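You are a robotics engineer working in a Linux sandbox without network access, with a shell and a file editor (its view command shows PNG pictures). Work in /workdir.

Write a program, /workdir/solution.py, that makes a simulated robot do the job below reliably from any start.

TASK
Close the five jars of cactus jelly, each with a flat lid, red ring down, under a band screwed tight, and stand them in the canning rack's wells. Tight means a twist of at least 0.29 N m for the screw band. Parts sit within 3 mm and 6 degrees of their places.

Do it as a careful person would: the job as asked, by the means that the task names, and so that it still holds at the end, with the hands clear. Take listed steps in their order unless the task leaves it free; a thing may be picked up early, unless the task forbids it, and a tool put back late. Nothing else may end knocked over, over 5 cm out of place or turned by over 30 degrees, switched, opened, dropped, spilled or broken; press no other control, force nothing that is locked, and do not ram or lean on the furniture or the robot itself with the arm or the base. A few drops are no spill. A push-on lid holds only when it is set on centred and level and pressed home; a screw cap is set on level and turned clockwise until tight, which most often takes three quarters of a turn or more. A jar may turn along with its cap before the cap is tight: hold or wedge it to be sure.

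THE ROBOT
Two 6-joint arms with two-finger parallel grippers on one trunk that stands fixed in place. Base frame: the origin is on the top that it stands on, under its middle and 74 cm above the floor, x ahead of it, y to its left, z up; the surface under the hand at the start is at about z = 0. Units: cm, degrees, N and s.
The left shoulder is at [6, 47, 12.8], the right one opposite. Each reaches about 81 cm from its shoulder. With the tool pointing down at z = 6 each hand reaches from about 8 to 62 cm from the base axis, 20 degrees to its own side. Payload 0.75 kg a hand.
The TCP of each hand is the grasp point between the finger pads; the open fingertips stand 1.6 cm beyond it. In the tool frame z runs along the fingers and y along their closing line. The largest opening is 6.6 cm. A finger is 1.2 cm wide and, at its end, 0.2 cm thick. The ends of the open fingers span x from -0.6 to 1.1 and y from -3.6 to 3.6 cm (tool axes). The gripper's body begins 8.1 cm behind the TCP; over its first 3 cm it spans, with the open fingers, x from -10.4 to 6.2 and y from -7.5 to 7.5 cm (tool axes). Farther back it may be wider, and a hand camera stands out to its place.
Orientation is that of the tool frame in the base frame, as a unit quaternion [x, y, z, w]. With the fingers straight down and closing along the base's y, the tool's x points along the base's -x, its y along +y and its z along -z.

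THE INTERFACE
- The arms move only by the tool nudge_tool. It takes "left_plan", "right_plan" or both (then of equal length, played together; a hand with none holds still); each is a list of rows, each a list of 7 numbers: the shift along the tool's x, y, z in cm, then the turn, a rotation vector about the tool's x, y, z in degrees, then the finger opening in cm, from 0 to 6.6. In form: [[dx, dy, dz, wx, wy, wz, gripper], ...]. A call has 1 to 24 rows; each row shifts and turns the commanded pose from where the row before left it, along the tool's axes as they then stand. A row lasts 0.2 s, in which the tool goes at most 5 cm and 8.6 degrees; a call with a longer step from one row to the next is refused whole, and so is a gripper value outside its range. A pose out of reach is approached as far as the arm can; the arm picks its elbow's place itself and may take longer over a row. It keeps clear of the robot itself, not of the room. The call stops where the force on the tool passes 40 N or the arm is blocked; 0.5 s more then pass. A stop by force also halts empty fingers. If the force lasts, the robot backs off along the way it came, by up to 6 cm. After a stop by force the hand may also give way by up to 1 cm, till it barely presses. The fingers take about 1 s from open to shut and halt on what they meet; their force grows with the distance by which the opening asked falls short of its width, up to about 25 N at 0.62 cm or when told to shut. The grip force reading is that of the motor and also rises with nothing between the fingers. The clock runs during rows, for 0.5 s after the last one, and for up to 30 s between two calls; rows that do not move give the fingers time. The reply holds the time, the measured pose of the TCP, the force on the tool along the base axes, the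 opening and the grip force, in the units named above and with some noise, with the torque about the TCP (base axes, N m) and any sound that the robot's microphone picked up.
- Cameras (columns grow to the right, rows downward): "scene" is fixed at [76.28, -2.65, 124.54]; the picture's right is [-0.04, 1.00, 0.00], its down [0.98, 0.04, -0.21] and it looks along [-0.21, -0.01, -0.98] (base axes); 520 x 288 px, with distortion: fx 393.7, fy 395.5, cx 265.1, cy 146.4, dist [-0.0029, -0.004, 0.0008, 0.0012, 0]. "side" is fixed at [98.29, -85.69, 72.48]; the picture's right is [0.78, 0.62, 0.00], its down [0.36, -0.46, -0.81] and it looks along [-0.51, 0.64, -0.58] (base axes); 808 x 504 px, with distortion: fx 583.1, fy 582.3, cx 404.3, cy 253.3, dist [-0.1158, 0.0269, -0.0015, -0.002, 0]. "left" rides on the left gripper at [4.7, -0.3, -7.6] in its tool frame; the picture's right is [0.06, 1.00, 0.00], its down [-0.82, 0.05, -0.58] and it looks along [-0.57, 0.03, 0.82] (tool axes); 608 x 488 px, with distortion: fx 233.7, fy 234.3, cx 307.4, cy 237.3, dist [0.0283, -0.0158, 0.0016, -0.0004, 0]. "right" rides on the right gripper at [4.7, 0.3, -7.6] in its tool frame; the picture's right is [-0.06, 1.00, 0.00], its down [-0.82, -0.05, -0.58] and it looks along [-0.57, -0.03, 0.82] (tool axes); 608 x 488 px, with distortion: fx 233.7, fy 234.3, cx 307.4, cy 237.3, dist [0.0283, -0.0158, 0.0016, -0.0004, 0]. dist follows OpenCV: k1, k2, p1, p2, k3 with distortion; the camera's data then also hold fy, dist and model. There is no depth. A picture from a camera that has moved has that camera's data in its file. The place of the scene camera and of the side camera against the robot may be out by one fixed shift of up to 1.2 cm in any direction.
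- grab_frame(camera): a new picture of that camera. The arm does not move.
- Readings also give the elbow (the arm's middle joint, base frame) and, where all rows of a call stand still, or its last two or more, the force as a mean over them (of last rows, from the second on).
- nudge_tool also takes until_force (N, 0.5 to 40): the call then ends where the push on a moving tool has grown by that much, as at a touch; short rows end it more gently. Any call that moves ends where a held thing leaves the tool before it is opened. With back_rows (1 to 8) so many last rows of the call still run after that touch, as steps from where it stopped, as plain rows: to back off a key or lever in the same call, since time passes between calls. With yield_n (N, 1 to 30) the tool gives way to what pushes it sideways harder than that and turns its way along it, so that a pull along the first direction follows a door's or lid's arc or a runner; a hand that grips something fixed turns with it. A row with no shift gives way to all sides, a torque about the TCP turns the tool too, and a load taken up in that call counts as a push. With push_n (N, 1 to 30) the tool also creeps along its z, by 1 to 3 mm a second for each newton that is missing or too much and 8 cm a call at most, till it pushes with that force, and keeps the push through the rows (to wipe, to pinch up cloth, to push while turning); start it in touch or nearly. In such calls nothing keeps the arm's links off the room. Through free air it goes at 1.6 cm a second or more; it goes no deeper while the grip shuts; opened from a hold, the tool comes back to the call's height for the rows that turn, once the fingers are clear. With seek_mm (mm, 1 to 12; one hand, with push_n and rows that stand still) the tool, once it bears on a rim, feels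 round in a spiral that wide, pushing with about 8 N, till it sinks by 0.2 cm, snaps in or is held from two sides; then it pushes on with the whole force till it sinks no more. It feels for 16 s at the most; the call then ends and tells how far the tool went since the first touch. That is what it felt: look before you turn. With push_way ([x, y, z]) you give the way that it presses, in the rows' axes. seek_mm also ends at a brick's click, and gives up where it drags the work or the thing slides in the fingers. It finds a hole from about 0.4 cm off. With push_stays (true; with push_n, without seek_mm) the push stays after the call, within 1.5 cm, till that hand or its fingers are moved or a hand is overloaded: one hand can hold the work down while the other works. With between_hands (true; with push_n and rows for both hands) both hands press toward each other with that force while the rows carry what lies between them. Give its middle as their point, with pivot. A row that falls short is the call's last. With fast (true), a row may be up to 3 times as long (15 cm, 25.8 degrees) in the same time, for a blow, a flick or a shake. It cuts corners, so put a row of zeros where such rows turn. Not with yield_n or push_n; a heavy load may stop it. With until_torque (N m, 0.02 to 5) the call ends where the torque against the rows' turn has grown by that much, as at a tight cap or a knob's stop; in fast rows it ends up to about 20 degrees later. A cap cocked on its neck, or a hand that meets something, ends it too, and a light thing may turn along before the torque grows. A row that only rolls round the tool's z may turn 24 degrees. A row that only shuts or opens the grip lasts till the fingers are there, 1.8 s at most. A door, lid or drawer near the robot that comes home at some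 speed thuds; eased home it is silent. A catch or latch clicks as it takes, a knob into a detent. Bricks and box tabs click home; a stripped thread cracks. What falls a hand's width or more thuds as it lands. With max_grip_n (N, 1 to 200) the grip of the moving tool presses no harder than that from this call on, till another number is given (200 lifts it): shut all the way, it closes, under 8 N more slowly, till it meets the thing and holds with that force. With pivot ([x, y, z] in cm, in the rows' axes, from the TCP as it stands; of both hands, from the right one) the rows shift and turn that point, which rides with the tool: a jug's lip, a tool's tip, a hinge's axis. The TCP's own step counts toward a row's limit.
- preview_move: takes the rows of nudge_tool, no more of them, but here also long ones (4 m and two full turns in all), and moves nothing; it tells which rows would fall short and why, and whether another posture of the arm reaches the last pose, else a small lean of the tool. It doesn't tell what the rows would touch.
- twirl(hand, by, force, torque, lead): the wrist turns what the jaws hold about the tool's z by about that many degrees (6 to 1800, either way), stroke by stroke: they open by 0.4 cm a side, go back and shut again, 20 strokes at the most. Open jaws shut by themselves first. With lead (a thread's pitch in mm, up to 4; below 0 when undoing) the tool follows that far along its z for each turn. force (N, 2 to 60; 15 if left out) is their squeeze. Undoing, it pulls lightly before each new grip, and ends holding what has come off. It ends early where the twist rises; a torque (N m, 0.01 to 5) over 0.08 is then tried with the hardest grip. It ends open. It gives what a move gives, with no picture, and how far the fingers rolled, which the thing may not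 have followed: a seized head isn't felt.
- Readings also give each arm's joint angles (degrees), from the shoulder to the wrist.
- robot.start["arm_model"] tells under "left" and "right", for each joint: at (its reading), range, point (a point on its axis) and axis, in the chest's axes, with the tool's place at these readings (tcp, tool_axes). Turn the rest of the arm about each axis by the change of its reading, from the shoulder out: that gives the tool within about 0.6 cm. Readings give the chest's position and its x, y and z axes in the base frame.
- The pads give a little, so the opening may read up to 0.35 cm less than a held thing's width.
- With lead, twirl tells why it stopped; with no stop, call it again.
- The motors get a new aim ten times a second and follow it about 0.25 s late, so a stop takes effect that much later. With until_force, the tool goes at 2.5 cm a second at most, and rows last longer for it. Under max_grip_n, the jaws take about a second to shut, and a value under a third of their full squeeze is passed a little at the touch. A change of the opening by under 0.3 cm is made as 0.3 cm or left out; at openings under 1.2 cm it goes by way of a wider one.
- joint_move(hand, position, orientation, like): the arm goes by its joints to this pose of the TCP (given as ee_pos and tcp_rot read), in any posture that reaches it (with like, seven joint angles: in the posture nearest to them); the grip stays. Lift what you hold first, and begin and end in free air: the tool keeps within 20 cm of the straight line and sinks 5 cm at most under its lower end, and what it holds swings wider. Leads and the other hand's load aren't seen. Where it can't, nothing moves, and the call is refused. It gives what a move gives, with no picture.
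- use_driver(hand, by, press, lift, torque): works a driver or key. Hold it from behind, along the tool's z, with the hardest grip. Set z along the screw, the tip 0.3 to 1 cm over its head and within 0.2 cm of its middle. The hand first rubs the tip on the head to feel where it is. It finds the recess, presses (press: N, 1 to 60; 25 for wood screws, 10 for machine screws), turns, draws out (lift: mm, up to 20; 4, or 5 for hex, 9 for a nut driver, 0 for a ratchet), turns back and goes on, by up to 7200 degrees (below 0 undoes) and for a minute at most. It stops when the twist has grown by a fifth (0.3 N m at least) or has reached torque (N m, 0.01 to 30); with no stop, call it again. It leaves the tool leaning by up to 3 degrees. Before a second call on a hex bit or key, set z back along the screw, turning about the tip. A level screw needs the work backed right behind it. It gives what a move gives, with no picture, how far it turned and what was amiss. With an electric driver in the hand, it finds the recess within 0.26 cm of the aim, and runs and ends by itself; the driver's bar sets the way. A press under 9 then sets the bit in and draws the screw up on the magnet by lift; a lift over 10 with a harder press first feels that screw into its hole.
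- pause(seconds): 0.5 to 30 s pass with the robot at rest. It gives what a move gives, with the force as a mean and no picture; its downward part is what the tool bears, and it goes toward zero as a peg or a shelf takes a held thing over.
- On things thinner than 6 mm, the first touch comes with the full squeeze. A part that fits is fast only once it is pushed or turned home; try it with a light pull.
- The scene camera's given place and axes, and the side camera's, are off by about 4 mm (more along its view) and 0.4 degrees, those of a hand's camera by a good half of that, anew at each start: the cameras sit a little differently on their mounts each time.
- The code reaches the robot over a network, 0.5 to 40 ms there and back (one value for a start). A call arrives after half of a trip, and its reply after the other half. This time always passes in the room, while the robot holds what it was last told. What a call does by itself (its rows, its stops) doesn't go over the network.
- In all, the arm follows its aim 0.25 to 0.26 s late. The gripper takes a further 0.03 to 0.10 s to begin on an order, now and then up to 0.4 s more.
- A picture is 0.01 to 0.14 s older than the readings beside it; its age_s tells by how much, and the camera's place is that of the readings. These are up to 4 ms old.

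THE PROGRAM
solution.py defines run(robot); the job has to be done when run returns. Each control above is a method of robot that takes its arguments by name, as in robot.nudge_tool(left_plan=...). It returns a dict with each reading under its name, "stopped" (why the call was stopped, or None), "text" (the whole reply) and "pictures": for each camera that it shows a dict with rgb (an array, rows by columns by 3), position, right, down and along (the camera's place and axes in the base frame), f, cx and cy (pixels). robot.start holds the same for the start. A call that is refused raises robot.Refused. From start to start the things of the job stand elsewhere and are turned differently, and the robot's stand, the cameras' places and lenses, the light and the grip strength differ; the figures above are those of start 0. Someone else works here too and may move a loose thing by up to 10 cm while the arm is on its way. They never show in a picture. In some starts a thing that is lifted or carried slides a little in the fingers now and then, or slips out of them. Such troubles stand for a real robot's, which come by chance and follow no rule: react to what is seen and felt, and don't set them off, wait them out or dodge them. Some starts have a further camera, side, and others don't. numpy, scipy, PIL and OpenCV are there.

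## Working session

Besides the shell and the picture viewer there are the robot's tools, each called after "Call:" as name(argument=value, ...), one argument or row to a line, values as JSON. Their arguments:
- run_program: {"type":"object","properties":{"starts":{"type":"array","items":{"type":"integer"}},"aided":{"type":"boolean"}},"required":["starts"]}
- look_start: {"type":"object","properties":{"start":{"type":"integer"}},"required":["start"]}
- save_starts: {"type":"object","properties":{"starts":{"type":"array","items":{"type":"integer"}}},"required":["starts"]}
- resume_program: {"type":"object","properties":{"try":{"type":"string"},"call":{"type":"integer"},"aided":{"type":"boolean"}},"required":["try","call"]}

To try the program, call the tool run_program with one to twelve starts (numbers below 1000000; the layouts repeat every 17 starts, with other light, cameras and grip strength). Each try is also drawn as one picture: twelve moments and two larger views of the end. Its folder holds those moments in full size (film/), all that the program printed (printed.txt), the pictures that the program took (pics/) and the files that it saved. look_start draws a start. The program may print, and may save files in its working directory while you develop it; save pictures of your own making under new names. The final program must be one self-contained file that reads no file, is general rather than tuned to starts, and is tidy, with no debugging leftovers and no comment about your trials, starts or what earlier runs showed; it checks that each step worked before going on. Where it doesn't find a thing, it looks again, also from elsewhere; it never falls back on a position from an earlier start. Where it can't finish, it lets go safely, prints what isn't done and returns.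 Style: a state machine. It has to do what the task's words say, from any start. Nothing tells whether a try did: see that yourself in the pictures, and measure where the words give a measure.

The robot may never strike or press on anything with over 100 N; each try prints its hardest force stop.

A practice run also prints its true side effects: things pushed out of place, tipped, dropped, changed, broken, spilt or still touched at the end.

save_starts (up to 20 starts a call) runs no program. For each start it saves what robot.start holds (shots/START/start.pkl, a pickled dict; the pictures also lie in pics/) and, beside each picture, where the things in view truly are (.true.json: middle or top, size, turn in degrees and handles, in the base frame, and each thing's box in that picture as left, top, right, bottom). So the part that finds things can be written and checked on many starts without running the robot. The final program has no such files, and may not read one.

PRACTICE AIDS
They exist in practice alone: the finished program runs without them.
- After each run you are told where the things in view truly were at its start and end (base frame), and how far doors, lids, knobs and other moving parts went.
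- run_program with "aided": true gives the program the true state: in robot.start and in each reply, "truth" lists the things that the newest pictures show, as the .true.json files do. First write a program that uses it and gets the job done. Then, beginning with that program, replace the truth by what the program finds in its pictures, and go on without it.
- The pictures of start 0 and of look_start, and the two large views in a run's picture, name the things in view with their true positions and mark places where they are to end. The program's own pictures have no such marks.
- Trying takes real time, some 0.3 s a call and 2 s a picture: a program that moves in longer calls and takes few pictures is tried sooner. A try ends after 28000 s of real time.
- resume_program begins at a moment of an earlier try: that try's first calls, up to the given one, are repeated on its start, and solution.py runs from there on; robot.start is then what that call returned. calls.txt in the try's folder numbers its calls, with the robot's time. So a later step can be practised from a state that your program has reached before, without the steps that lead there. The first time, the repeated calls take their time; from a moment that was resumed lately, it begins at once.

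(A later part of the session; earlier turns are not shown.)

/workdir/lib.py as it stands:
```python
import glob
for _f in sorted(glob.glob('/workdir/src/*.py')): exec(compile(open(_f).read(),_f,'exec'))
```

```bash
cd /workdir && cat src/e_room.py; cat dv.sh seg.sh; cat t105.py
```

```text
# ---------------------------------------------------------------- the fixtures

CARD_SIZE, CARD_LEAN = (30.4, 42.0), 28.0
MAT_SIZE, MAT_TOP = (32.8, 40.2), 1.0
BOARD_SIZE = (33.0, 27.6)
RACK_RADIUS, RACK_FLOOR = 12.3, 0.8
WELLS, WELL_CIRCLE, WELL_HEIGHT = 5, 8.33, 3.65


class Spot:
    """Where a fixture stands and how it is turned."""

    def __init__(self, x, y, yaw=0.0, quality=0.0):
        self.origin, self.yaw, self.axes, self.quality = np.array([x, y, 0.0]), yaw, turn(UP, yaw), quality

    def world(self, points):
        return np.asarray(points, float) @ self.axes.T + self.origin

    def local(self, points):
        return (np.asarray(points, float) - self.origin) @ self.axes

    def inside(self, point, extent):
        """How far a point lies inside the fixture's edge."""
        return float(np.min(np.array(extent) / 2 - np.abs(self.local(point)[:2])))


def frame_outline(length, width):
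    """Points round a rectangle and the outward way at each."""
    run = np.linspace(-0.46, 0.46, 16)[:, None]
    sides = [(sign * a * depth / 2 + run * b * breadth, sign * a + 0 * run)
             for a, b, depth, breadth in ((EX, EY, length, width), (EY, EX, width, length)) for sign in (1, -1)]
    return np.vstack([side[0] for side in sides]), np.vstack([side[1] for side in sides])


def outline(name):
    if name == "rack":
        return RACK_RADIUS * spokes(UP, 48) + RACK_FLOOR * UP, spokes(UP, 48)
    if name == "card":
        points, outward = frame_outline(*CARD_SIZE)
        lean, low = turn(EY, 90 - CARD_LEAN), points[:, 0] > -0.15 * CARD_SIZE[0]
        return (points[low] - CARD_SIZE[0] / 2 * EX) @ lean.T, outward[low] @ lean.T
    points, outward = frame_outline(*(MAT_SIZE if name == "mat" else BOARD_SIZE))
    return points + MAT_TOP * UP, outward


def fit_outline(shot, name, middle, spans):
    """Finds a pale fixture on the wooden top, by the step in colour round it; spans are x, y and turn."""
    points, outward = outline(name)
    r, g, b = np.moveaxis(cv2.GaussianBlur(shot.image, (0, 0), 0.8), 2, 0)
    warmth = np.where((r + g + b > 130) & (shot.clear > 0), (r - b + 2 * (r - g)) / (r + g + b + 30), np.nan)
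    best, spans = np.array(middle, float), np.array(spans, float)
    for step in (1.2, 0.4, 0.15):
        steps = np.array([step, step, 2.5 * step])
        xs, ys, yaws = (at + gap * np.arange(-(span // gap), span // gap + 1) for at, span, gap in zip(best, spans, steps))
        places, found = np.array(list(itertools.product(xs, ys, [0.0])))[:, None], []
        for yaw in yaws:
            inner, outer = (shot.pick(warmth, shot.project(places + (points + side * (0.3 + step / 2) * outward) @ turn(UP, yaw).T))
                            for side in (-1, 1))
            score = np.mean(np.tanh(np.nan_to_num(outer - inner) / 0.05), 1)
            found.append((score.max(), *places[score.argmax(), 0, :2], yaw))
        quality, *best = max(found)
        spans = np.minimum(spans, 1.5 * steps)
    return Spot(*best, quality)


def wells_of(rack):
    return [rack.world(WELL_CIRCLE * heading(72.0 * k) + WELL_HEIGHT * UP) for k in range(WELLS)]


def find_rack(shot, guess, span):
    """The rack's place by its plate, and its turn by its rings; of the five like turns, the nearest to the guess."""
    x, y = fit_outline(shot, "rack", (*guess.origin[:2], 0.0), (span, span, 0.0)).origin[:2]
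    shifts = np.array(list(itertools.product(range(-6, 7, 2), repeat=2)))

    def rings_show(rack):
        drawn = [edge_pixels(shot, edge, well, UP, 40)[1:3] for well in wells_of(rack) for edge in EDGES["well"]]
        pixels, outward = np.concatenate(drawn, axis=1)
        strength = np.maximum(shot.edge_strength(pixels[:, None] + shifts, outward, GREY, 0, 1.4), 0)
        return np.sum(shot.shows(pixels[:, None] + shifts) * strength / (strength + 4), 0).max()

    return max((Spot(x, y, guess.yaw + yaw) for yaw in np.arange(-36, 36, 1.5)), key=rings_show)


def wells_in(shot, rack, numbers=range(WELLS)):
    """The rings that a picture shows well, by their numbers."""
    seen = {k: locate(shot, "well", wells_of(rack)[k], UP, 0.8, 0.5, 1.0) for k in numbers}
    return {k: well for k, well in seen.items() if well.quality > 0.38 and well.shown > 0.5}


def rack_through(centres, weights, guess):
    """The rack whose wells lie nearest to these centres; a single well leaves its turn as guessed."""
    numbers = list(centres)
    given = np.array([centres[k][:2] for k in numbers])

    def misfit(x):
        gaps = (np.array(wells_of(Spot(*x)))[numbers, :2] - given) * np.array(weights)[:, None]
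        return np.r_[gaps.ravel(), 0.02 * (x[2] - guess.yaw)]

    return Spot(*least_squares(misfit, [*guess.origin[:2], guess.yaw], loss="soft_l1", f_scale=0.06).x)


class Room:
    """The fixtures and the loose parts as they were last seen."""

    def __init__(self):
        self.parts = []
        self.card = self.mat = self.board = self.rack = self.scene_pose = None

    def fit(self, scene, feet):
        """Finds the fixtures. The plates under the arms' feet tell where the scene camera truly is."""
        self.card = fit_outline(scene, "card", (28, -5, 0), (14, 16, 24))
        masked = scene.copy()
        self.hide_card(masked)
        errors = [camera_error(masked, *plate_edges(feet), (7, 7, 5, 3, 2, 1.5), most_roll) for most_roll in (0.0, 1.0)]
        shift, roll, _ = max(errors, key=lambda error: error[2])
        log("scene", shift, roll, _)  # DEV
        scene.origin, scene.axes = self.scene_pose = scene.origin + shift, scene.axes @ turn(scene.axes[2], roll).T
        self.card = fit_outline(scene, "card", (*self.card.origin[:2], self.card.yaw), (2.5, 2.5, 3))
        self.mat = fit_outline(scene, "mat", (52, 28, 0), (14, 14, 15))
        self.board = fit_outline(scene, "board", (52, -40, 0), (14, 14, 15))
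        self.rack = self.rack_in(scene)

    def rack_in(self, scene):
        scene.origin, scene.axes = self.scene_pose
        return fit_outline(scene, "rack", (50, -5, 0), (20, 20, 0))

    def floor(self, point):
        """The height of the surface under a point."""
        if max(self.mat.inside(point, MAT_SIZE), self.board.inside(point, BOARD_SIZE)) > 0:
            return MAT_TOP
        return RACK_FLOOR if apart(point, self.rack.origin) < RACK_RADIUS else 0.0

    def support(self, top):
        """The height of what a jar with this top stands on: the surface under it, or the rack's rings."""
        perched = apart(top, self.rack.origin) < RACK_RADIUS and top[2] > WELL_HEIGHT + BULK["jar"][1] - 0.8
        return WELL_HEIGHT + 0.2 if perched else self.floor(top)

    def card_distance(self, points):
        half = np.array([*CARD_SIZE, 1.0]) / 2
        return beyond(np.abs(self.card.local(points) @ turn(EY, 90 - CARD_LEAN) + half * [1, 0, 1]) - half).min()

    def distance(self, points, spare=()):
        """The least distance of these points from the card, the rack and the parts, but for the spared ones."""
        card = self.card_distance(points)
        solids = [part for part in self.parts if part not in spare]
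        if self.rack not in spare and points[:, 2].min() < WELL_HEIGHT + 3:
            solids += [Part("plate", self.rack.origin + RACK_FLOOR * UP), *(Part("well", well + 0.2 * UP) for well in wells_of(self.rack))]
        return float(min([card, 5 * card, *(solid.distance(points).min() for solid in solids)]))

    def hide_card(self, shot):
        """Its drawings of bands and jars are not to be taken for parts."""
        face = box((-CARD_SIZE[0], 0), np.array([-0.5, 0.5]) * CARD_SIZE[1], (0, 0))
        shot.hide_ahead(self.card.world(face @ turn(EY, 90 - CARD_LEAN).T), 2)

    def of_kind(self, *kinds):
        return [part for part in self.parts if part.kind in kinds]

    def at(self, part):
        """What is now known to be in a part's place."""
        return next((known for known in self.of_kind(part.kind) if apart(known.centre, part.centre) < 3.5), part)

    def forget(self, *parts):
        self.parts = [part for part in self.parts if part not in parts]

    def learn(self, part):
        """Takes note of a part, in place of whatever was known to be there."""
        self.forget(*[known for known in self.parts if apart(known.middle, part.middle) < 3.5])
        self.parts.append(part)
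        return part
#!/bin/bash
# dv.sh [resume-run call] [STOP] [extra code] : writes the development stub
cat > /workdir/solution.py <<EOT
import sys; sys.path.insert(0,'/workdir')
import lib
from lib import *
lib.RESUME=$([ -n "$1" ] && [ "$1" != - ] && echo "('$1',$2)" || echo None)
lib.STOP=${3:-None}
$(printf "%b" "$4")
def run(robot):
    try: lib.dev_run(robot)
    except SystemExit: pass
EOT
cd /workdir && python -c "import runpy; runpy.run_path(\"solution.py\"); print(\"stub ok\")"
#!/bin/bash
# seg.sh run from to [width]
awk -v a=$2 -v b=$3 '$1>=a && $1<=b' /workdir/runs/$1/log.txt | grep -v "  roll " | cut -c1-${4:-170}
from ld import *
import lib,time
lib.log=lambda *a: print(*a)
class Stop(Exception): pass
def mw(arm): print('arm',arm.hand); raise Stop
def go(job,jar):
    job.pushed_from=[]; job.make_way_for=mw; t=time.time()
    for arm in job.arms:
        with arm.unladen(OPEN):
            print(arm.hand,max(job.room_for(arm,jar,g) for g in mouth_grips(jar)),max(job.room_for(arm,jar,g) for g in body_grips(jar)))
    try: print(job.push_clear(jar))
    except Stop: pass
    print('time',time.time()-t)
job=job_of('095_start231',1015); job.room.forget(job.work)
n=unit(np.array([0.04,-0.87,0.49])); go(job,job.room.learn(Part('lying closed jar',np.array([44.6,3.7,5.25])+5.01*n,n)))
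job=job_of('099_start226',173); go(job,job.loose('lying jar')[0])
job=job_of('097_start226',127); go(job,job.loose('lying jar')[0])
```

```bash
cd /workdir && grep -n "closed \|Trouble\|! stop" runs/109_start249/log.txt | grep -v "STATE\|take_closed\|inspect_closed" | cut -c1-200 | head -70; grep -n "Trouble\|! stop" runs/109_start249/printed.txt | cut -c1-400 | head
```

```text
196:377 closed [-0.02 -0.19 -0.18] q 0.60 0.85
197:383 closed [ 0.25  0.28 -0.23] q 0.37 0.86
198:383 Trouble: the closed jar is not where it was
207:391 closed [ 0.23  0.36 -0.47] q 0.55 0.92
208:393 closed [ 0.01 -0.06  0.06] q 0.42 0.75
314:583   ! stop 583 ['left_ee_pos: [43.18, 8.61, 12.55]', 'left_contact_force: [-1.7, 1.8, 0.4]', 'left_gripper_width: 6.29', 'left_elbow: [22.2, 30.19, 32.61]', "left joints allow a turn about the t
315:583 Trouble: stopped in row 5 (left hand): the force on the tool passed its limit at 40 N (the readings are from after the stop)
378:671 closed [ 0.14  0.14 -0.36] q 0.47 0.86
379:674 closed [ 0.15  0.09 -0.09] q 0.32 0.84
380:674 Trouble: the closed jar is not where it was
389:685 closed [ 0.25  0.61 -0.45] q 0.49 0.89
390:688 closed [ 0.05 -0.04  0.07] q 0.34 0.85
391:688 Trouble: the closed jar is not where it was
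400:701 closed [ 0.25  0.5  -0.44] q 0.47 0.86
401:704 closed [ 0.04 -0.06  0.13] q 0.32 0.85
402:704 Trouble: the closed jar is not where it was
412:713 closed [ 0.22  0.55 -0.51] q 0.57 0.88
413:716 closed [-0.05 -0.22  0.11] q 0.58 0.64
537:942   ! stop 942 ['left_ee_pos: [43.21, 9.05, 12.54]', 'left_contact_force: [0.3, -0.8, 0.9]', 'left_gripper_width: 4.62', 'left_elbow: [21.98, 30.5, 33.01]', "left joints allow a turn about the t
538:942 Trouble: stopped in row 4 (left hand): the held thing left the tool
573:983 closed [ 0.2   0.3  -0.61] q 0.49 0.85
574:986 closed [ 0.07 -0.06  0.21] q 0.34 0.86
575:986 Trouble: the closed jar is not where it was
585:994 closed [ 0.08  0.01 -0.13] q 0.56 0.93
586:997 closed [-0.07  0.01  0.02] q 0.54 0.77
714:1225 closed [ 0.23  0.31 -0.54] q 0.47 0.88
715:1230 closed [ 0.07 -0.07  0.1 ] q 0.38 0.85
716:1230 Trouble: the closed jar is not where it was
725:1239 closed [ 0.33  0.79 -0.43] q 0.50 0.84
726:1242 closed [ 0.06 -0.06  0.01] q 0.34 0.83
727:1242 Trouble: the closed jar is not where it was
737:1249 closed [-0.    0.07 -0.18] q 0.57 0.91
738:1251 closed [ 0.21  0.27 -0.29] q 0.55 0.77
874:1496 closed [-0.09  0.   -0.08] q 0.73 0.90
875:1499 closed [ 0.02 -0.02  0.  ] q 0.56 0.72
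889:1532 All jars stand closed in the rack.
2:383 Trouble: the closed jar is not where it was
3:583 Trouble: stopped in row 5 (left hand): the force on the tool passed its limit at 40 N (the readings are from after the stop)
5:674 Trouble: the closed jar is not where it was
6:688 Trouble: the closed jar is not where it was
7:704 Trouble: the closed jar is not where it was
8:942 Trouble: stopped in row 4 (left hand): the held thing left the tool
10:986 Trouble: the closed jar is not where it was
12:1230 Trouble: the closed jar is not where it was
13:1242 Trouble: the closed jar is not where it was
```

```bash
cd /workdir && ./seg.sh 109_start249 560 600 200; cat runs/109_start249/calls.txt | sed -n 578,586p | cut -c1-250
```

```text
560 band [ 0.12 -0.17  0.06] 0.7282608695652174
583   ! stop 583 ['left_ee_pos: [43.18, 8.61, 12.55]', 'left_contact_force: [-1.7, 1.8, 0.4]', 'left_gripper_width: 6.29', 'left_elbow: [22.2, 30.19, 32.61]', "left joints allow a turn about the tool'
583 Trouble: stopped in row 5 (left hand): the force on the tool passed its limit at 40 N (the readings are from after the stop)
583 == regroup t 943 real 1465
585 == take_stock t 946 real 1469
587 work shows band off 0.10 rise 0.34 lean 0.2
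587 top band [43.04  9.05 11.14] lean 0.2 q 0.79 1.00 
587 == next_step t 949 real 1472
587 == inspect_station t 949 real 1472
589 work shows band off 0.07 rise 0.33 lean 0.3
589 top band [43.08  9.06 11.13] lean 0.3 q 0.79 1.00 
589 == tighten t 951 real 1474
594 band [ 0.12 -0.16  0.04] 0.7637362637362637
578 935.2 s nudge_tool
579 936.8 s nudge_tool
580 938.3 s nudge_tool
581 939.9 s nudge_tool
582 941.4 s nudge_tool
583 942.9 s nudge_tool
584 944.2 s nudge_tool
585 946.4 s nudge_tool
586 949.4 s nudge_tool
```

```bash
cd /workdir && awk '$1>=560 && $1<=584' runs/109_start249/log.txt | cut -c1-190; echo; awk '$1>=436 && $1<=456' runs/109_start239/log.txt | cut -c1-190
```

```text
560 band [ 0.12 -0.17  0.06] 0.7282608695652174
566   roll -162  8 e [-0.04  0.06  0.07] F [-3.   1.9 11.6] T [0.37 0.15 0.01] w 6.29 
567   roll -162 18 e [-0.06  0.05  0.06] F [ 6.7 -5.9 23.4] T [ 0.23 -0.02 -0.03] w 6.29 
568   roll -147 18 e [-0.05  0.08  0.05] F [-2.8  4.1 17.2] T [ 0.11  0.28 -0.12] w 6.29 
569   roll -132 18 e [-0.03  0.08  0.02] F [ 4.5 -4.3 22.6] T [ 0.14  0.   -0.13] w 6.29 
570   roll -117 18 e [-0.02  0.1  -0.01] F [ 2.2 -4.  23.3] T [-0.01  0.04 -0.13] w 6.29 
571   roll -102 18 e [-0.02  0.09 -0.01] F [-4.2  4.2 17.7] T [ 0.32  0.18 -0.13] w 6.29 
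572   roll  -87 18 e [-0.02  0.09 -0.04] F [ 0.6 -0.1 20.7] T [-0.09  0.1  -0.15] w 6.29 
573   roll  -72 18 e [ 0.01  0.07 -0.07] F [ 1.2 -2.2 22. ] T [ 0.06  0.12 -0.14] w 6.29 
574   roll  -57 18 e [ 0.02  0.05 -0.09] F [-4.6  5.6 18.5] T [ 0.56  0.05 -0.12] w 6.29 
575   roll  -42 18 e [ 0.03  0.04 -0.1 ] F [ 4.4 -3.1 23.3] T [ 0.04  0.14 -0.14] w 6.29 
576   roll  -27 18 e [ 0.02  0.03 -0.13] F [ 4.8 -4.1 23.1] T [-0.01  0.12 -0.31] w 6.29 
577   roll  -17 28 e [-0.08  0.05 -0.14] F [ 0.8 -0.8 31.8] T [ 0.11  0.18 -0.38] w 6.29 
578   roll   -7 28 e [-0.14  0.05 -0.14] F [-5.8  5.4 30. ] T [ 0.23  0.04 -0.4 ] w 6.29 
579   roll    3 28 e [-0.11  0.03 -0.13] F [-6.6  6.4 29.3] T [ 0.16  0.05 -0.44] w 6.32 
580   roll   13 28 e [-0.1   0.02 -0.13] F [-9.5  8.7 26.5] T [ 0.1  -0.01 -0.35] w 6.32 
581   roll   23 28 e [-0.08 -0.09 -0.11] F [-3.9  2.3 32.1] T [ 0.05  0.06 -0.39] w 6.29 
582   roll   33 28 e [-0.11 -0.23 -0.13] F [ 6.  -8.1 37.4] T [ 0.35  0.33 -0.44] w 6.32 
583   ! stop 583 ['left_ee_pos: [43.18, 8.61, 12.55]', 'left_contact_force: [-1.7, 1.8, 0.4]', 'left_gripper_width: 6.29', 'left_elbow: [22.2, 30.19, 32.61]', "left joints allow a turn about
583 Trouble: stopped in row 5 (left hand): the force on the tool passed its limit at 40 N (the readings are from after the stop)
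583 == regroup t 943 real 1465

439   roll -162  8 e [-0.02 -0.04  0.03] F [-2.4  1.6 10.3] T [-0.13  0.2  -0.01] w 6.29 
440   roll -162 18 e [-0.01 -0.03  0.03] F [ 3.2 -3.2 18.4] T [-0.21  0.07  0.05] w 6.29 
441   roll -147 18 e [-0.06 -0.03  0.01] F [-0.1  0.  17.3] T [-0.17 -0.01 -0.11] w 6.29 
442   roll -132 18 e [-0.11 -0.03 -0.01] F [ 1.5 -1.4 19. ] T [-0.26 -0.06 -0.14] w 6.29 
443   roll -117 18 e [-0.07 -0.05 -0.04] F [-0.3 -1.3 18.2] T [-0.24  0.04 -0.16] w 6.29 
444   roll -102 18 e [-0.11 -0.03 -0.06] F [-2.6  1.5 17.4] T [-0.12 -0.07 -0.13] w 6.29 
445   roll  -87 18 e [-0.13 -0.02 -0.07] F [-2.9  2.5 15.6] T [-0.09 -0.11 -0.15] w 6.29 
446   roll  -72 18 e [-0.15 -0.02 -0.1 ] F [-4.5  3.1 17.4] T [-0.27 -0.17 -0.1 ] w 6.29 
447   roll  -57 18 e [-0.16 -0.   -0.13] F [ 2.3 -3.4 21.2] T [-0.59  0.09 -0.13] w 6.29 
448   roll  -42 18 e [-0.15 -0.   -0.15] F [ 0.   0.1 18. ] T [-0.31 -0.13 -0.17] w 6.29 
449   roll  -27 18 e [-0.15  0.01 -0.17] F [-7.1  4.5 17.9] T [-0.12 -0.11 -0.13] w 6.29 
450   ! stop 450 ['left_ee_pos: [40.84, 11.34, 12.84]', 'left_contact_force: [0.0, 2.0, 0.2]', 'left_gripper_width: 6.32', 'left_elbow: [20.9, 32.4, 35.2]', "left joints allow a turn about t
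450 Trouble: stopped in row 2 (left hand): the force on the tool passed its limit at 91 N (the readings are from after the stop)
450 == regroup t 697 real 1022
452 == take_stock t 700 real 1025
454 work shows band off 0.82 rise 0.47 lean 0.1
454 top band [40.95 11.52 11.25] lean 0.1 q 0.76 1.00 
454 == next_step t 703 real 1028
454 == inspect_station t 703 real 1028
456 work shows band off 0.82 rise 0.46 lean 0.2
456 top band [40.96 11.51 11.24] lean 0.2 q 0.74 1.00 
456 == tighten t 704 real 1030
```

```bash
cd /workdir && for d in runs/09[0-9]_* runs/10[0-9]_*; do [ -f $d/log.txt ] && grep -B2 "Trouble.*passed its limit" $d/log.txt | cut -c1-150 | sed "s|^|${d#runs/} |" | grep -v "! stop\|^.* --"; done | head -90
```

```text
091_start170 639   roll -150 28 e [ 0.01  0.02 -0.11] F [ 1.  -1.7 34.2] T [ 0.2  -0.1  -0.57] w 5.16 
091_start170 640 Trouble: stopped in row 4 (left hand): the force on the tool passed its limit at 44 N (the readings are from after the stop)
091_start175 1168   roll -132 28 e [-0.27 -0.05 -0.15] F [-0.5 -0.5 29.1] T [-0.07  0.1  -0.63] w 5.15 
091_start175 1169 Trouble: stopped in row 1 (left hand): the force on the tool passed its limit at 40 N (the readings are from after the stop)
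091_start176 1277 lying lying closed jar [56.55 52.47  3.5 ] lean 90.0 q 0.49 1.00 | true [50.3, 53.1, 3.5] d [ 1.03 -0.39  0.  ] tilt 88
091_start176 1287 Trouble: stopped in row 8 (left hand): the force on the tool passed its limit at 40 N (the readings are from after the stop)
091_start176 1400 lying lying closed jar [56.74 53.36  3.5 ] lean 90.0 q 0.58 1.00 | true [50.5, 53.5, 3.5] d [ 1.02 -0.35  0.  ] tilt 88
091_start176 1413 Trouble: stopped in row 6 (left hand): the force on the tool passed its limit at 40 N (the readings are from after the stop)
091_start176 1453      lying closed jar [56.73 53.42  3.5 ] lean 90.0 q 0.56 1.00 | true [51.2, 54.0, 3.5] d [ 0.31 -0.8   0.  ] tilt 89
091_start176 1454 Trouble: stopped in row 8 (left hand): the force on the tool passed its limit at 40 N (the readings are from after the stop)
092_start180 276   roll -135 28 e [ 0.41  0.71 -0.1 ] F [-7.6 14.3 28.9] T [ 0.33  0.15 -0.18] w 4.55 
092_start180 277 Trouble: stopped in row 1 (left hand): the force on the tool passed its limit at 42 N (the readings are from after the stop)
092_start180 357   roll -147 28 e [-0.1   0.07 -0.24] F [-7.9  8.  28.8] T [-0.25  0.22 -0.25] w 4.45 
092_start180 358 Trouble: stopped in row 1 (left hand): the force on the tool passed its limit at 42 N (the readings are from after the stop)
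093_start207 232   roll -141 28 e [-0.07  0.29 -0.15] F [-6.9  6.7 29.9] T [ 0.15 -0.03 -0.64] w 5.18 
093_start207 233 Trouble: stopped in row 5 (left hand): the force on the tool passed its limit at 50 N (the readings are from after the stop)
093_start207 258   roll -147 28 e [-0.07  0.23 -0.15] F [-4.4  3.  31.1] T [ 0.16 -0.04 -0.6 ] w 5.16 
093_start207 259 Trouble: stopped in row 5 (left hand): the force on the tool passed its limit at 40 N (the readings are from after the stop)
093_start208 1201 route 12.2 False 4 0.30
093_start208 1203 Trouble: stopped in row 5 (left hand): the force on the tool passed its limit at 40 N (the readings are from after the stop)
093_start214 838   roll -138 28 e [-0.04 -0.02 -0.17] F [-7.7  6.9 27. ] T [-0.28  0.2  -0.13] w 4.59 
093_start214 839 Trouble: stopped in row 1 (left hand): the force on the tool passed its limit at 43 N (the readings are from after the stop)
093_start214 1497   roll  -87 28 e [-0.17 -0.07 -0.14] F [-7.   5.4 30.9] T [-0.5   0.13 -0.59] w 5.15 
093_start214 1498 Trouble: stopped in row 1 (left hand): the force on the tool passed its limit at 40 N (the readings are from after the stop)
093_start218 680   roll -144 28 e [ 0.05  0.26 -0.1 ] F [-0.2  1.7 30.4] T [-0.6   0.05 -0.37] w 5.87 
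093_start218 681 Trouble: stopped in row 1 (left hand): the force on the tool passed its limit at 40 N (the readings are from after the stop)
093_start218 765 probe [ 0.43 -0.42  0.  ] foot [ 0.7  -0.64 -0.18] F [-2.7  4.6 -0.7] 6.17
093_start218 766 Trouble: stopped in row 4 (left hand): the force on the tool passed its limit at 40 N (the readings are from after the stop)
093_start218 767 route 9.0 False 4 0.30
093_start218 768 Trouble: stopped in row 4 (left hand): the force on the tool passed its limit at 40 N (the readings are from after the stop)
093_start218 769 route 9.0 False 4 0.30
093_start218 770 Trouble: stopped in row 4 (left hand): the force on the tool passed its limit at 40 N (the readings are from after the stop)
093_start218 771 route 9.0 False 4 0.30
093_start218 772 Trouble: stopped in row 4 (left hand): the force on the tool passed its limit at 40 N (the readings are from after the stop)
093_start218 773 route 9.0 False 4 0.00
093_start218 774 Trouble: stopped in row 4 (left hand): the force on the tool passed its limit at 40 N (the readings are from after the stop)
093_start218 775 route 9.0 False 4 0.21
093_start218 776 Trouble: stopped in row 4 (left hand): the force on the tool passed its limit at 40 N (the readings are from after the stop)
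093_start218 777 route 9.0 False 4 0.30
093_start218 778 Trouble: stopped in row 4 (left hand): the force on the tool passed its limit at 40 N (the readings are from after the stop)
093_start218 779 route 6.2 True 11 0.16
093_start218 781 Trouble: stopped in row 5 (left hand): the force on the tool passed its limit at 40 N (the readings are from after the stop)
093_start218 782 route 6.2 False 4 0.30
093_start218 783 Trouble: stopped in row 4 (left hand): the force on the tool passed its limit at 40 N (the readings are from after the stop)
093_start218 784 route 6.2 False 4 0.24
093_start218 785 Trouble: stopped in row 5 (left hand): the force on the tool passed its limit at 40 N (the readings are from after the stop)
093_start218 786 route 6.2 False 4 0.30
093_start218 788 Trouble: stopped in row 4 (left hand): the force on the tool passed its limit at 40 N (the readings are from after the stop)
097_start226 206 hold jar q 0.18 0.72 moved [-0.4   1.07 -0.09] 12.5 w 6.16 31.1 ahead/up [-1.71  6.19] True
097_start226 209 Trouble: stopped in row 15 (left hand): the force on the tool passed its limit at 40 N (the readings are from after the stop)
109_start239 449   roll  -27 18 e [-0.15  0.01 -0.17] F [-7.1  4.5 17.9] T [-0.12 -0.11 -0.13] w 6.29 
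109_start239 450 Trouble: stopped in row 2 (left hand): the force on the tool passed its limit at 91 N (the readings are from after the stop)
109_start249 582   roll   33 28 e [-0.11 -0.23 -0.13] F [ 6.  -8.1 37.4] T [ 0.35  0.33 -0.44] w 6.32 
109_start249 583 Trouble: stopped in row 5 (left hand): the force on the tool passed its limit at 40 N (the readings are from after the stop)
```

```bash
cd /workdir && grep -c "  roll " runs/09[0-9]_*/log.txt runs/10[0-9]_*/log.txt | awk -F: '{s+=$2} END {print s}'; grep "! stop" runs/109_start239/printed.txt | head -2 | cut -c1-1500; ls runs/109_start239 runs/109_start239/pics | head -30
```

```text
6931
runs/109_start239:
calls.txt
film
film.png
log.txt
pics
printed.txt
shots.pkl
solution.py
state_0.pkl
state_1001.pkl
state_1019.pkl
state_1035.pkl
state_1039.pkl
state_106.pkl
state_1061.pkl
state_1074.pkl
state_1077.pkl
state_1089.pkl
state_1105.pkl
state_1108.pkl
state_1116.pkl
state_1130.pkl
state_1133.pkl
state_1160.pkl
state_1164.pkl
state_1193.pkl
state_1196.pkl
state_1198.pkl
state_121.pkl
```

```bash
cd /workdir && ./seg.sh 109_start240 296 372 190; sed -n 1,96p src/a_base.py | grep -n "BLADE\|TIP_\|PAD\|WAIST\|ROOT\|HEEL"; grep -n "BLADE =\|TIP_FRONT.*=\|^PAD\|^WAIST\|^ROOT\|^HEEL\|^BULK" src/*.py
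```

```text
297 pushed left [-0.57 -0.88  0.5 ] [  8.1 -11.7   0.6]
298 pushed left [0.02 0.19 0.16] [-9.1  7.9 -2.3]
298 == find_work t 525 real 736
301 look left [44.42 18.39  4.  ] None
301 found lying closed jar [44.28 24.71  4.5 ] lean 90.0 q 0.78 1.00 
301 == stand_up t 530 real 742
304 lying lying closed jar [44.33 24.67  4.5 ] lean 90.0 q 0.65 1.00 
304 == take_by_body t 534 real 746
304 grip [-0.  8.  0.] -8.041114152099288 2.144184517905075
309 lying lying closed jar [44.27 25.08  4.5 ] lean 90.0 q 0.34 1.00 
316 lift [0.  0.  0.3] [-0.1 -0.1 10.5]
322 at [0.13 0.04 0.03] [-0.5  0.  -1.1]
322      lying closed jar [44.27 25.08  4.5 ] lean 90.0 q 0.34 1.00 
323 at [ 0.   -0.01 -0.02] [ 8.3 -7.2 -2.4]
323      lying closed jar [44.27 25.08  4.5 ] lean 90.0 q 0.34 1.00 
329 at [-0.09  0.08  0.02] [-1.1 -2.   0.2]
329      lying closed jar [44.27 25.08  4.5 ] lean 90.0 q 0.34 1.00 
330 gripped lying closed jar [44.27 25.08  4.5 ] lean 90.0 q 0.34 1.00 
330 w 6.48
331 lifted closed jar [44.62 25.88  7.61] lean 89.8 q 0.00 0.00 
332 hold closed jar q 0.35 0.58 moved [ 0.13 -0.58  0.3 ] 9.4 w 6.48 30.6 ahead/up [3.76 3.28] True
332 hold closed jar q 0.38 0.64 moved [ 0.2  -0.37  0.49] 16.2 w 6.48 30.6 ahead/up [3.98 3.48] True
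332 == bring_jar t 569 real 787
332 route 0.0 False 4 1.85
336 slanted closed jar [42.52  6.43 14.04] lean 20.7 q 0.00 0.00 
336 w 6.48 lean 20.744213016968327
339 swivel [ 0.13 -0.13  0.32] [ 7.9 -7.  -4.1] 6.54 8.5
339 swivel closed jar [41.58  9.92 11.02] lean 0.0 q 0.00 0.00 
340 swivel [ 0.14 -0.41  0.59] [ 7.3 -8.4  0.8] 6.56 9.0
340 swivel closed jar [41.58  9.92 11.02] lean 0.0 q 0.00 0.00 
341 swivel [ 0.3  -0.54  0.72] [ 7.6 -7.3  5.3] 6.52 8.3
341 swivel closed jar [41.58  9.92 11.02] lean 0.0 q 0.00 0.00 
342 let go closed jar [41.58  9.92 11.02] lean 0.0 q 0.00 0.00 
343 off it closed jar [41.58  9.92 11.02] lean 0.0 q 0.00 0.00 
344 upright closed jar [41.58  9.92 11.02] lean 0.0 q 0.00 0.00 
346 Trouble: the closed jar has stayed in the fingers
346 == regroup t 606 real 851
348 == bring_jar t 609 real 856
348 route 0.0 False 4 4.68
351 slanted closed jar [42.44  6.23 13.91] lean 21.1 q 0.00 0.00 
351 w 6.52 lean 21.128543240274887
354 swivel [ 0.07 -0.27  0.45] [ 5.2 -5.9 -3.4] 6.58 8.4
354 swivel closed jar [41.58  9.92 11.02] lean 0.0 q 0.00 0.00 
355 swivel [ 0.07 -0.68  0.71] [ 6.4 -8.   1.1] 6.6 8.5
355 swivel closed jar [41.58  9.92 11.02] lean 0.0 q 0.00 0.00 
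356 swivel [ 0.14 -0.98  1.06] [ 7.  -9.6  7.1] 6.6 9.0
356 swivel closed jar [41.58  9.92 11.02] lean 0.0 q 0.00 0.00 
357 let go closed jar [41.58  9.92 11.02] lean 0.0 q 0.00 0.00 
358 off it closed jar [41.58  9.92 11.02] lean 0.0 q 0.00 0.00 
359 upright closed jar [41.58  9.92 11.02] lean 0.0 q 0.00 0.00 
361 Trouble: the closed jar has stayed in the fingers
361 == regroup t 630 real 894
363 == bring_jar t 633 real 899
363 route 0.0 False 4 4.68
365 slanted closed jar [42.55  6.3  14.07] lean 20.9 q 0.00 0.00 
365 w 6.56 lean 20.941797994031045
368 swivel [ 0.02 -0.44  0.49] [ 8.  -8.6 -2.5] 6.6 8.2
368 swivel closed jar [41.58  9.92 11.02] lean 0.0 q 0.00 0.00 
369 swivel [-0.08 -0.57  0.72] [ 7.7 -8.1 -2.3] 6.6 8.0
369 swivel closed jar [41.58  9.92 11.02] lean 0.0 q 0.00 0.00 
370 swivel [-0.01 -1.05  1.05] [ 5.8 -9.1  6.7] 6.6 7.6
370 swivel closed jar [41.58  9.92 11.02] lean 0.0 q 0.00 0.00 
371 let go closed jar [41.58  9.92 11.02] lean 0.0 q 0.00 0.00 
372 off it closed jar [41.58  9.92 11.02] lean 0.0 q 0.00 0.00 
src/b_vision.py:8:BULK = {"lid": (3.36, 0.3), "band": (3.7, 1.65), "jar": (3.4, 9.6), "closed jar": (3.7, 10.02), "lying jar": (3.4, 9.6),
src/b_vision.py:35:TIP_Z, TIP_FRONT, TIP_BACK, TIP_THICK = 1.56, -0.09, 0.88, 0.21
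src/b_vision.py:37:PAD, HEEL = np.array([0.4, 0.0, TIP_Z]), np.array([TIP_BACK, 0.0, TIP_Z])
src/b_vision.py:39:WAIST, ROOT = np.array([1.28, 0.0, -0.44]), np.array([1.88, 0.0, -3.44])
src/b_vision.py:40:BLADE = np.array([1.44, 0.0, -1.25])  # and here its body, when it lies
src/f_job.py:17:ROOT_PITCHES, YAWS = (32.0, 44.0, 54.0, 62.0, 70.0, 75.0), (0, 10, -10, 20, -20, 30, -30)
```

```bash
cd /workdir && ls runs | grep "^10[5-8]"; for r in runs/108*; do echo $r; grep -n "take_by_body\|swivel\|let go\|off it\|upright\|slanted\|gripped\|lifted\| w [0-9]\| at \|lift " $r/log.txt | cut -c1-190 | head -40; done
```

```text
105_start231
106_start231
107_start231
108_start231
runs/108_start231
40:1048 == take_by_body t 1739 real 140
44:1060 lift [0.   0.   0.31] [ 2.  -1.5 13. ]
45:1066 at [-0.03 -0.06  0.  ] [-4.1  4.2 -3.3]
47:1069 at [ 0.03 -0.06  0.05] [-1.   0.2 -0.3]
49:1073 at [-0.02  0.01 -0.07] [ 3.1 -4.3  0.3]
51:1076 gripped lying closed jar [35.18 -5.93  3.5 ] lean 90.0 q 0.46 1.00 | true [38.8, -1.9, 3.5] d [-0.53  0.18  0.  ] tilt 88
52:1076 w 6.34
53:1078 lifted closed jar [35.01 -5.82  6.61] lean 90.4 q 0.00 0.00 | true [36.2, -5.4, 6.4] d [-0.69  0.25  0.22] tilt 89
54:1079 hold closed jar q 0.31 0.53 moved [ 0.03 -0.02 -0.66] 2.8 w 6.34 24.2 ahead/up [3.61 1.68] True
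55:1079 hold closed jar q 0.00 1.00 moved [ 0.48 -0.65 -3.04] 36.0 w 6.34 24.2 ahead/up [ 3.85 -0.69] True
58:1085 slanted closed jar [44.43  9.88 13.45] lean 33.1 q 0.00 0.00 | true [44.7, 9.9, 12.7] d [-0.7   0.12  0.05] tilt 30
59:1085 w 6.32 lean 33.050757695629514
60:1086 hold closed jar q 0.30 0.53 moved [-0.17  0.21  0.11] 5.9 w 6.32 24.4 ahead/up [-0.23  4.53] True
61:1086 hold closed jar q 0.00 1.00 moved [ 2.56 -0.83 -1.63] 36.0 w 6.32 24.4 ahead/up [2.68 2.79] True
62:1089 swivel [ 0.01 -0.09  0.15] [ 5.2 -7.6 -3. ] 6.32 7.8
63:1090 swivel closed jar [38.79 11.57 11.02] lean 0.0 q 0.00 0.00 | true [43.1, 10.1, 10.6] d [-4.31  1.47 -0.41] tilt 20
64:1091 swivel [ 0.16 -0.09  0.15] [ 6.2 -7.2 -4.2] 6.36 7.9
65:1092 swivel closed jar [38.79 11.57 11.02] lean 0.0 q 0.00 0.00 | true [41.8, 10.6, 10.6] d [-3.01  0.97 -0.41] tilt 12
66:1093 swivel [ 0.19 -0.07  0.25] [ 4.8 -6.3 -1.6] 6.43 7.7
67:1094 swivel closed jar [38.79 11.57 11.02] lean 0.0 q 0.00 0.00 | true [40.5, 11.0, 10.3] d [-1.71  0.57 -0.11] tilt 3
68:1096 let go closed jar [38.79 11.57 11.02] lean 0.0 q 0.00 0.00 | true [39.9, 11.1, 10.2] d [-1.11  0.47 -0.01] tilt 0
69:1098 off it closed jar [38.79 11.57 11.02] lean 0.0 q 0.00 0.00 | true [40.0, 11.1, 10.2] d [-1.21  0.47 -0.01] tilt 0
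70:1100 upright closed jar [38.79 11.57 11.02] lean 0.0 q 0.00 0.00 | true [40.1, 11.1, 10.2] d [-1.31  0.47 -0.01] tilt 0
```

```bash
cd /workdir && ./seg.sh 109_start253 520 700 150 | grep -v " push \[" | head -90; cat ld.py t55.py; ls runs/109_start253/film
```

```text
536 twists wedged [0.17 0.26 0.24 0.26 0.25 0.22 0.29 0.29 0.16 0.27 0.32 0.46 0.12 0.35 0.4 ] 0.15517086062351554 [0.07 0.21 0.  ]
536 Band 2 has taken a twist of 0.38 N m.
536 == inspect_station t 848 real 1349
540 work shows band off 0.57 rise 0.41 lean 1.0
540 top band [37.39 14.37 11.08] lean 1.0 q 0.79 1.00 
540 == inspect_closed_jar t 856 real 1356
542 work shows band off 0.01 rise 0.44 lean 0.8
542 top band [37.39 14.38 11.12] lean 0.8 q 0.79 1.00 
542 plan [('0.19', 3, 'l', 44), ('0.29', 0, 'r', 32), ('0.19', 3, 'l', 44), ('0.17', 4, 'r', 32), ('0.17', 2, 'l', 32), ('0.30', 3, 'l', 32)]
542 == take_closed_jar t 858 real 1363
544 well 3 [39.42 -4.68  3.65] moved [ 0.06 -0.1   0.  ] [ 0.  -0.   0.1] {3: 0.39, 4: 0.64}
546 closed [-0.12  0.08 -0.04] q 0.67 1.00
548 closed [0.01 0.08 0.01] q 0.61 0.59
554 at [-0.02 -0.1  -0.16] [0.7 0.5 3.7]
556 == stow t 882 real 1390
556 route 0.0 False 4 1.04
557   ! stop 557 ['left_ee_pos: [42.35, 4.73, 13.69]', 'left_contact_force: [0.8, 0.2, -1.4]', 'left_gripper_width: 4.99', 'left_elbow: [14.7, 34.99, 
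557 Trouble: stopped in row 9 (left hand): the held thing left the tool
557 == regroup t 885 real 1396
559 == next_step t 888 real 1399
559 == find_work t 888 real 1399
561 look left [39.16  7.36  4.  ] None
561 found lying closed jar [31.73 -1.61  3.5 ] lean 90.0 q 0.58 0.66 
561 == stand_up t 891 real 1403
563 lying lying closed jar [31.95 -1.35  3.5 ] lean 90.0 q 0.52 1.00 
563 == push_clear t 894 real 1407
569 pushed right [-0.05  0.01 -0.04] [-0.4  1.1  3. ]
572 pushed right [ 2.2  -1.47 -0.04] [ -3.5 -13.7   0.8]
573 pushed right [ 0.47 -0.23  0.22] [ 7.6  8.8 -1. ]
573 == find_work t 929 real 1458
576 look left [34.16  8.92  4.  ] None
576 found lying closed jar [34.26  3.16  3.5 ] lean 90.0 q 0.60 0.93 
576 == stand_up t 937 real 1469
578 lying lying closed jar [34.31  2.99  3.5 ] lean 90.0 q 0.40 1.00 
578 == push_clear t 940 real 1472
582 pushed left [-0.08 -0.05  0.41] [ 0.7 -1.   5.6]
584 pushed left [-1.73 -1.72  0.92] [-10.8   3.8   6.1]
585 pushed left [ 0.09 -0.14 -0.04] [ 5.9 -8.4 -1.5]
585 == find_work t 964 real 1502
588 look left [34.55  8.15  4.  ] None
588 found lying closed jar [36.87  4.28  3.5 ] lean 90.0 q 0.56 0.84 
588 == stand_up t 971 real 1509
591 lying lying closed jar [36.95  4.18  3.5 ] lean 90.0 q 0.58 1.00 
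591 == push_clear t 975 real 1513
595 pushed left [-0.1   0.02 -0.14] [ 0.7 -1.   2.6]
597 pushed left [-0.76 -1.1   1.  ] [ 3.  -9.9  2.7]
598 pushed left [ 0.18 -0.14  0.12] [ 0.9 -0.3 -4.4]
598 == find_work t 1000 real 1544
601 look left [34.95  9.41  4.  ] None
601 found lying closed jar [39.04  6.26  3.5 ] lean 90.0 q 0.61 0.86 
601 == stand_up t 1006 real 1550
604 lying lying closed jar [39.09  6.27  3.5 ] lean 90.0 q 0.61 1.00 
604 == push_clear t 1010 real 1555
608 pushed left [ 0.1  -0.07  0.27] [ 0.4 -0.7  1.2]
610 pushed left [-0.41 -1.21  1.4 ] [ 2.1 -9.1  5. ]
611 pushed left [ 0.16 -0.14  0.41] [-0.1  1.5 -3.9]
611 == find_work t 1031 real 1586
613 look left [36.11 11.02  4.  ] None
613 found lying closed jar [37.52  3.    3.5 ] lean 90.0 q 0.59 0.72 
613 == stand_up t 1034 real 1590
616 lying lying closed jar [37.66  2.95  3.5 ] lean 90.0 q 0.63 1.00 
616 == push_clear t 1038 real 1594
619 pushed left [0.04 0.07 0.03] [ 0.6 -0.9  1.8]
621 pushed left [1.24 0.55 0.44] [-3.3  9.2  2.7]
622 pushed left [ 0.11 -0.12  0.01] [ 0.5 -0.4 -4.2]
622 == find_work t 1061 real 1627
625 look left [32.68  4.31  4.  ] None
625 found lying closed jar [36.15  1.18  3.5 ] lean 90.0 q 0.63 0.84 
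625 == stand_up t 1065 real 1632
628 lying lying closed jar [36.13  1.2   3.5 ] lean 90.0 q 0.49 1.00 
628 == push_clear t 1069 real 1636
632 pushed left [-0.05  0.25  0.02] [ 0.4 -1.   3.1]
634 pushed left [-1.91 -1.51  0.85] [-12.7   6.    5.9]
635 pushed left [ 0.41 -0.05  0.22] [ 1.1  0.  -3.6]
635 == find_work t 1094 real 1668
638 look left [34.93  6.66  4.  ] None
638 found lying closed jar [37.39  2.59  3.5 ] lean 90.0 q 0.55 0.83 
638 == stand_up t 1100 real 1675
641 lying lying closed jar [37.44  2.59  3.5 ] lean 90.0 q 0.53 1.00 
641 == push_clear t 1104 real 1678
645 pushed left [ 0.04  0.11 -0.07] [-0.2  0.2  2.5]
647 pushed left [-0.41 -0.35  0.92] [-2.9 -0.1  2. ]
648 pushed left [ 0.04 -0.06  0.2 ] [ 0.3  0.7 -3.8]
648 == find_work t 1128 real 1707
650 look left [35.9   7.98  4.  ] None
650 found lying closed jar [39.8  4.6  3.5] lean 90.0 q 0.58 1.00 
650 == stand_up t 1131 real 1712
653 lying lying closed jar [39.72  4.72  3.5 ] lean 90.0 q 0.48 1.00 
653 == push_clear t 1135 real 1716
657 pushed left [0.03 0.03 0.11] [-0.2 -0.3  3.4]
from lib import *; import builtins; print=builtins.print
import glob,json,os
def folder(run): return '/workdir/runs/'+run if os.path.isdir('/workdir/runs/'+run) else sorted(glob.glob('/workdir/runs/%s*'%run))[0]
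def job_of(run,call=None):
    d=folder(run); calls=sorted(int(f.split('_')[-1][:-4]) for f in glob.glob(d+'/state_*.pkl'))
    return pickle.load(open(d+'/state_%d.pkl'%(calls[-1] if call is None else call),'rb'))[0]
def shots_of(run,job=None,want=None):
    """count -> shot"""
    d=folder(run); out={}
    pics=[f for f in sorted(glob.glob(d+'/pics/*.png'),key=lambda f:int(os.path.basename(f).split('_')[0])) if not os.path.basename(f).startswith('000_')]
    grabs=[int(l.split()[0]) for l in open(d+'/calls.txt') if 'grab_frame' in l][-len(pics):]
    by=dict(zip(grabs,pics))
    for count,hand,origin,axes,tool,q,width,focal,middle,dist,held in pickle.load(open(d+'/shots.pkl','rb')):
        if count not in by or want and not want(count,held): continue
        f=by[count]; assert hand in f,(f,hand)
        sh=Shot(dict(rgb=cv2.imread(f)[...,::-1],position=origin,right=axes[0],down=axes[1],along=axes[2],f=focal[0],fy=focal[1],cx=middle[0],cy=middle[1],dist=dist))
        sh.tool,sh.q,sh.hand,sh.width,sh.file=tool,q,hand,width,f; sh.held=held and Part(*held)
        sh.hide_fingers(*tool,width)
        if job: getattr(job,hand).place(sh)
        out[count]=sh
    return out
def canvas(sh,zoom=1): return cv2.resize(np.ascontiguousarray(sh.image[...,::-1]).astype(np.uint8),None,fx=zoom,fy=zoom,interpolation=cv2.INTER_CUBIC)
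def dots(im,sh,pts,zoom=1,col=(0,255,0)):
    for p in (sh.project(pts)+.5)*zoom-.5:
        if np.abs(p).max()<5000: cv2.circle(im,(int(p[0]*16),int(p[1]*16)),20,col,-1,8,4)
def sheet(ims,cols,name='w/a.png'):
    H=max(i.shape[0] for i in ims);W=max(i.shape[1] for i in ims)
    out=np.zeros((H*((len(ims)+cols-1)//cols),W*cols,3),np.uint8)
    for k,i in enumerate(ims): out[k//cols*H:k//cols*H+i.shape[0],k%cols*W:k%cols*W+i.shape[1]]=i
    cv2.imwrite('/workdir/'+name,out)
from ld import *
import sys
ims=[]
for spec in sys.argv[3:]:
    run,calls=spec.split(':'); S=shots_of(run)
    if '-' in calls: a,b=map(int,calls.split('-')); cs=[c for c in S if a<=c<=b]
    else: cs=[int(c) for c in calls.split(',')]
    for c in cs:
        sh=S[c]; im=canvas(sh)
        if sh.held: draw(sh,sh.held.kind,sh.held.moved(*sh.tool),im)
        im[sh.clear==0]=(im[sh.clear==0]*0.7).astype(np.uint8)
        z=float(sys.argv[2]); im=cv2.resize(im,None,fx=z,fy=z,interpolation=cv2.INTER_AREA)
        cv2.putText(im,run[-8:]+':%d'%c,(3,14),0,0.5,(0,255,0),1); ims.append(im)
sheet(ims,int(sys.argv[1]))
00_0s.png
01_35s.png
02_97s.png
03_141s.png
04_197s.png
05_307s.png
06_427s.png
07_662s.png
08_776s.png
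09_911s.png
10_1134s.png
11_1294s.png
```

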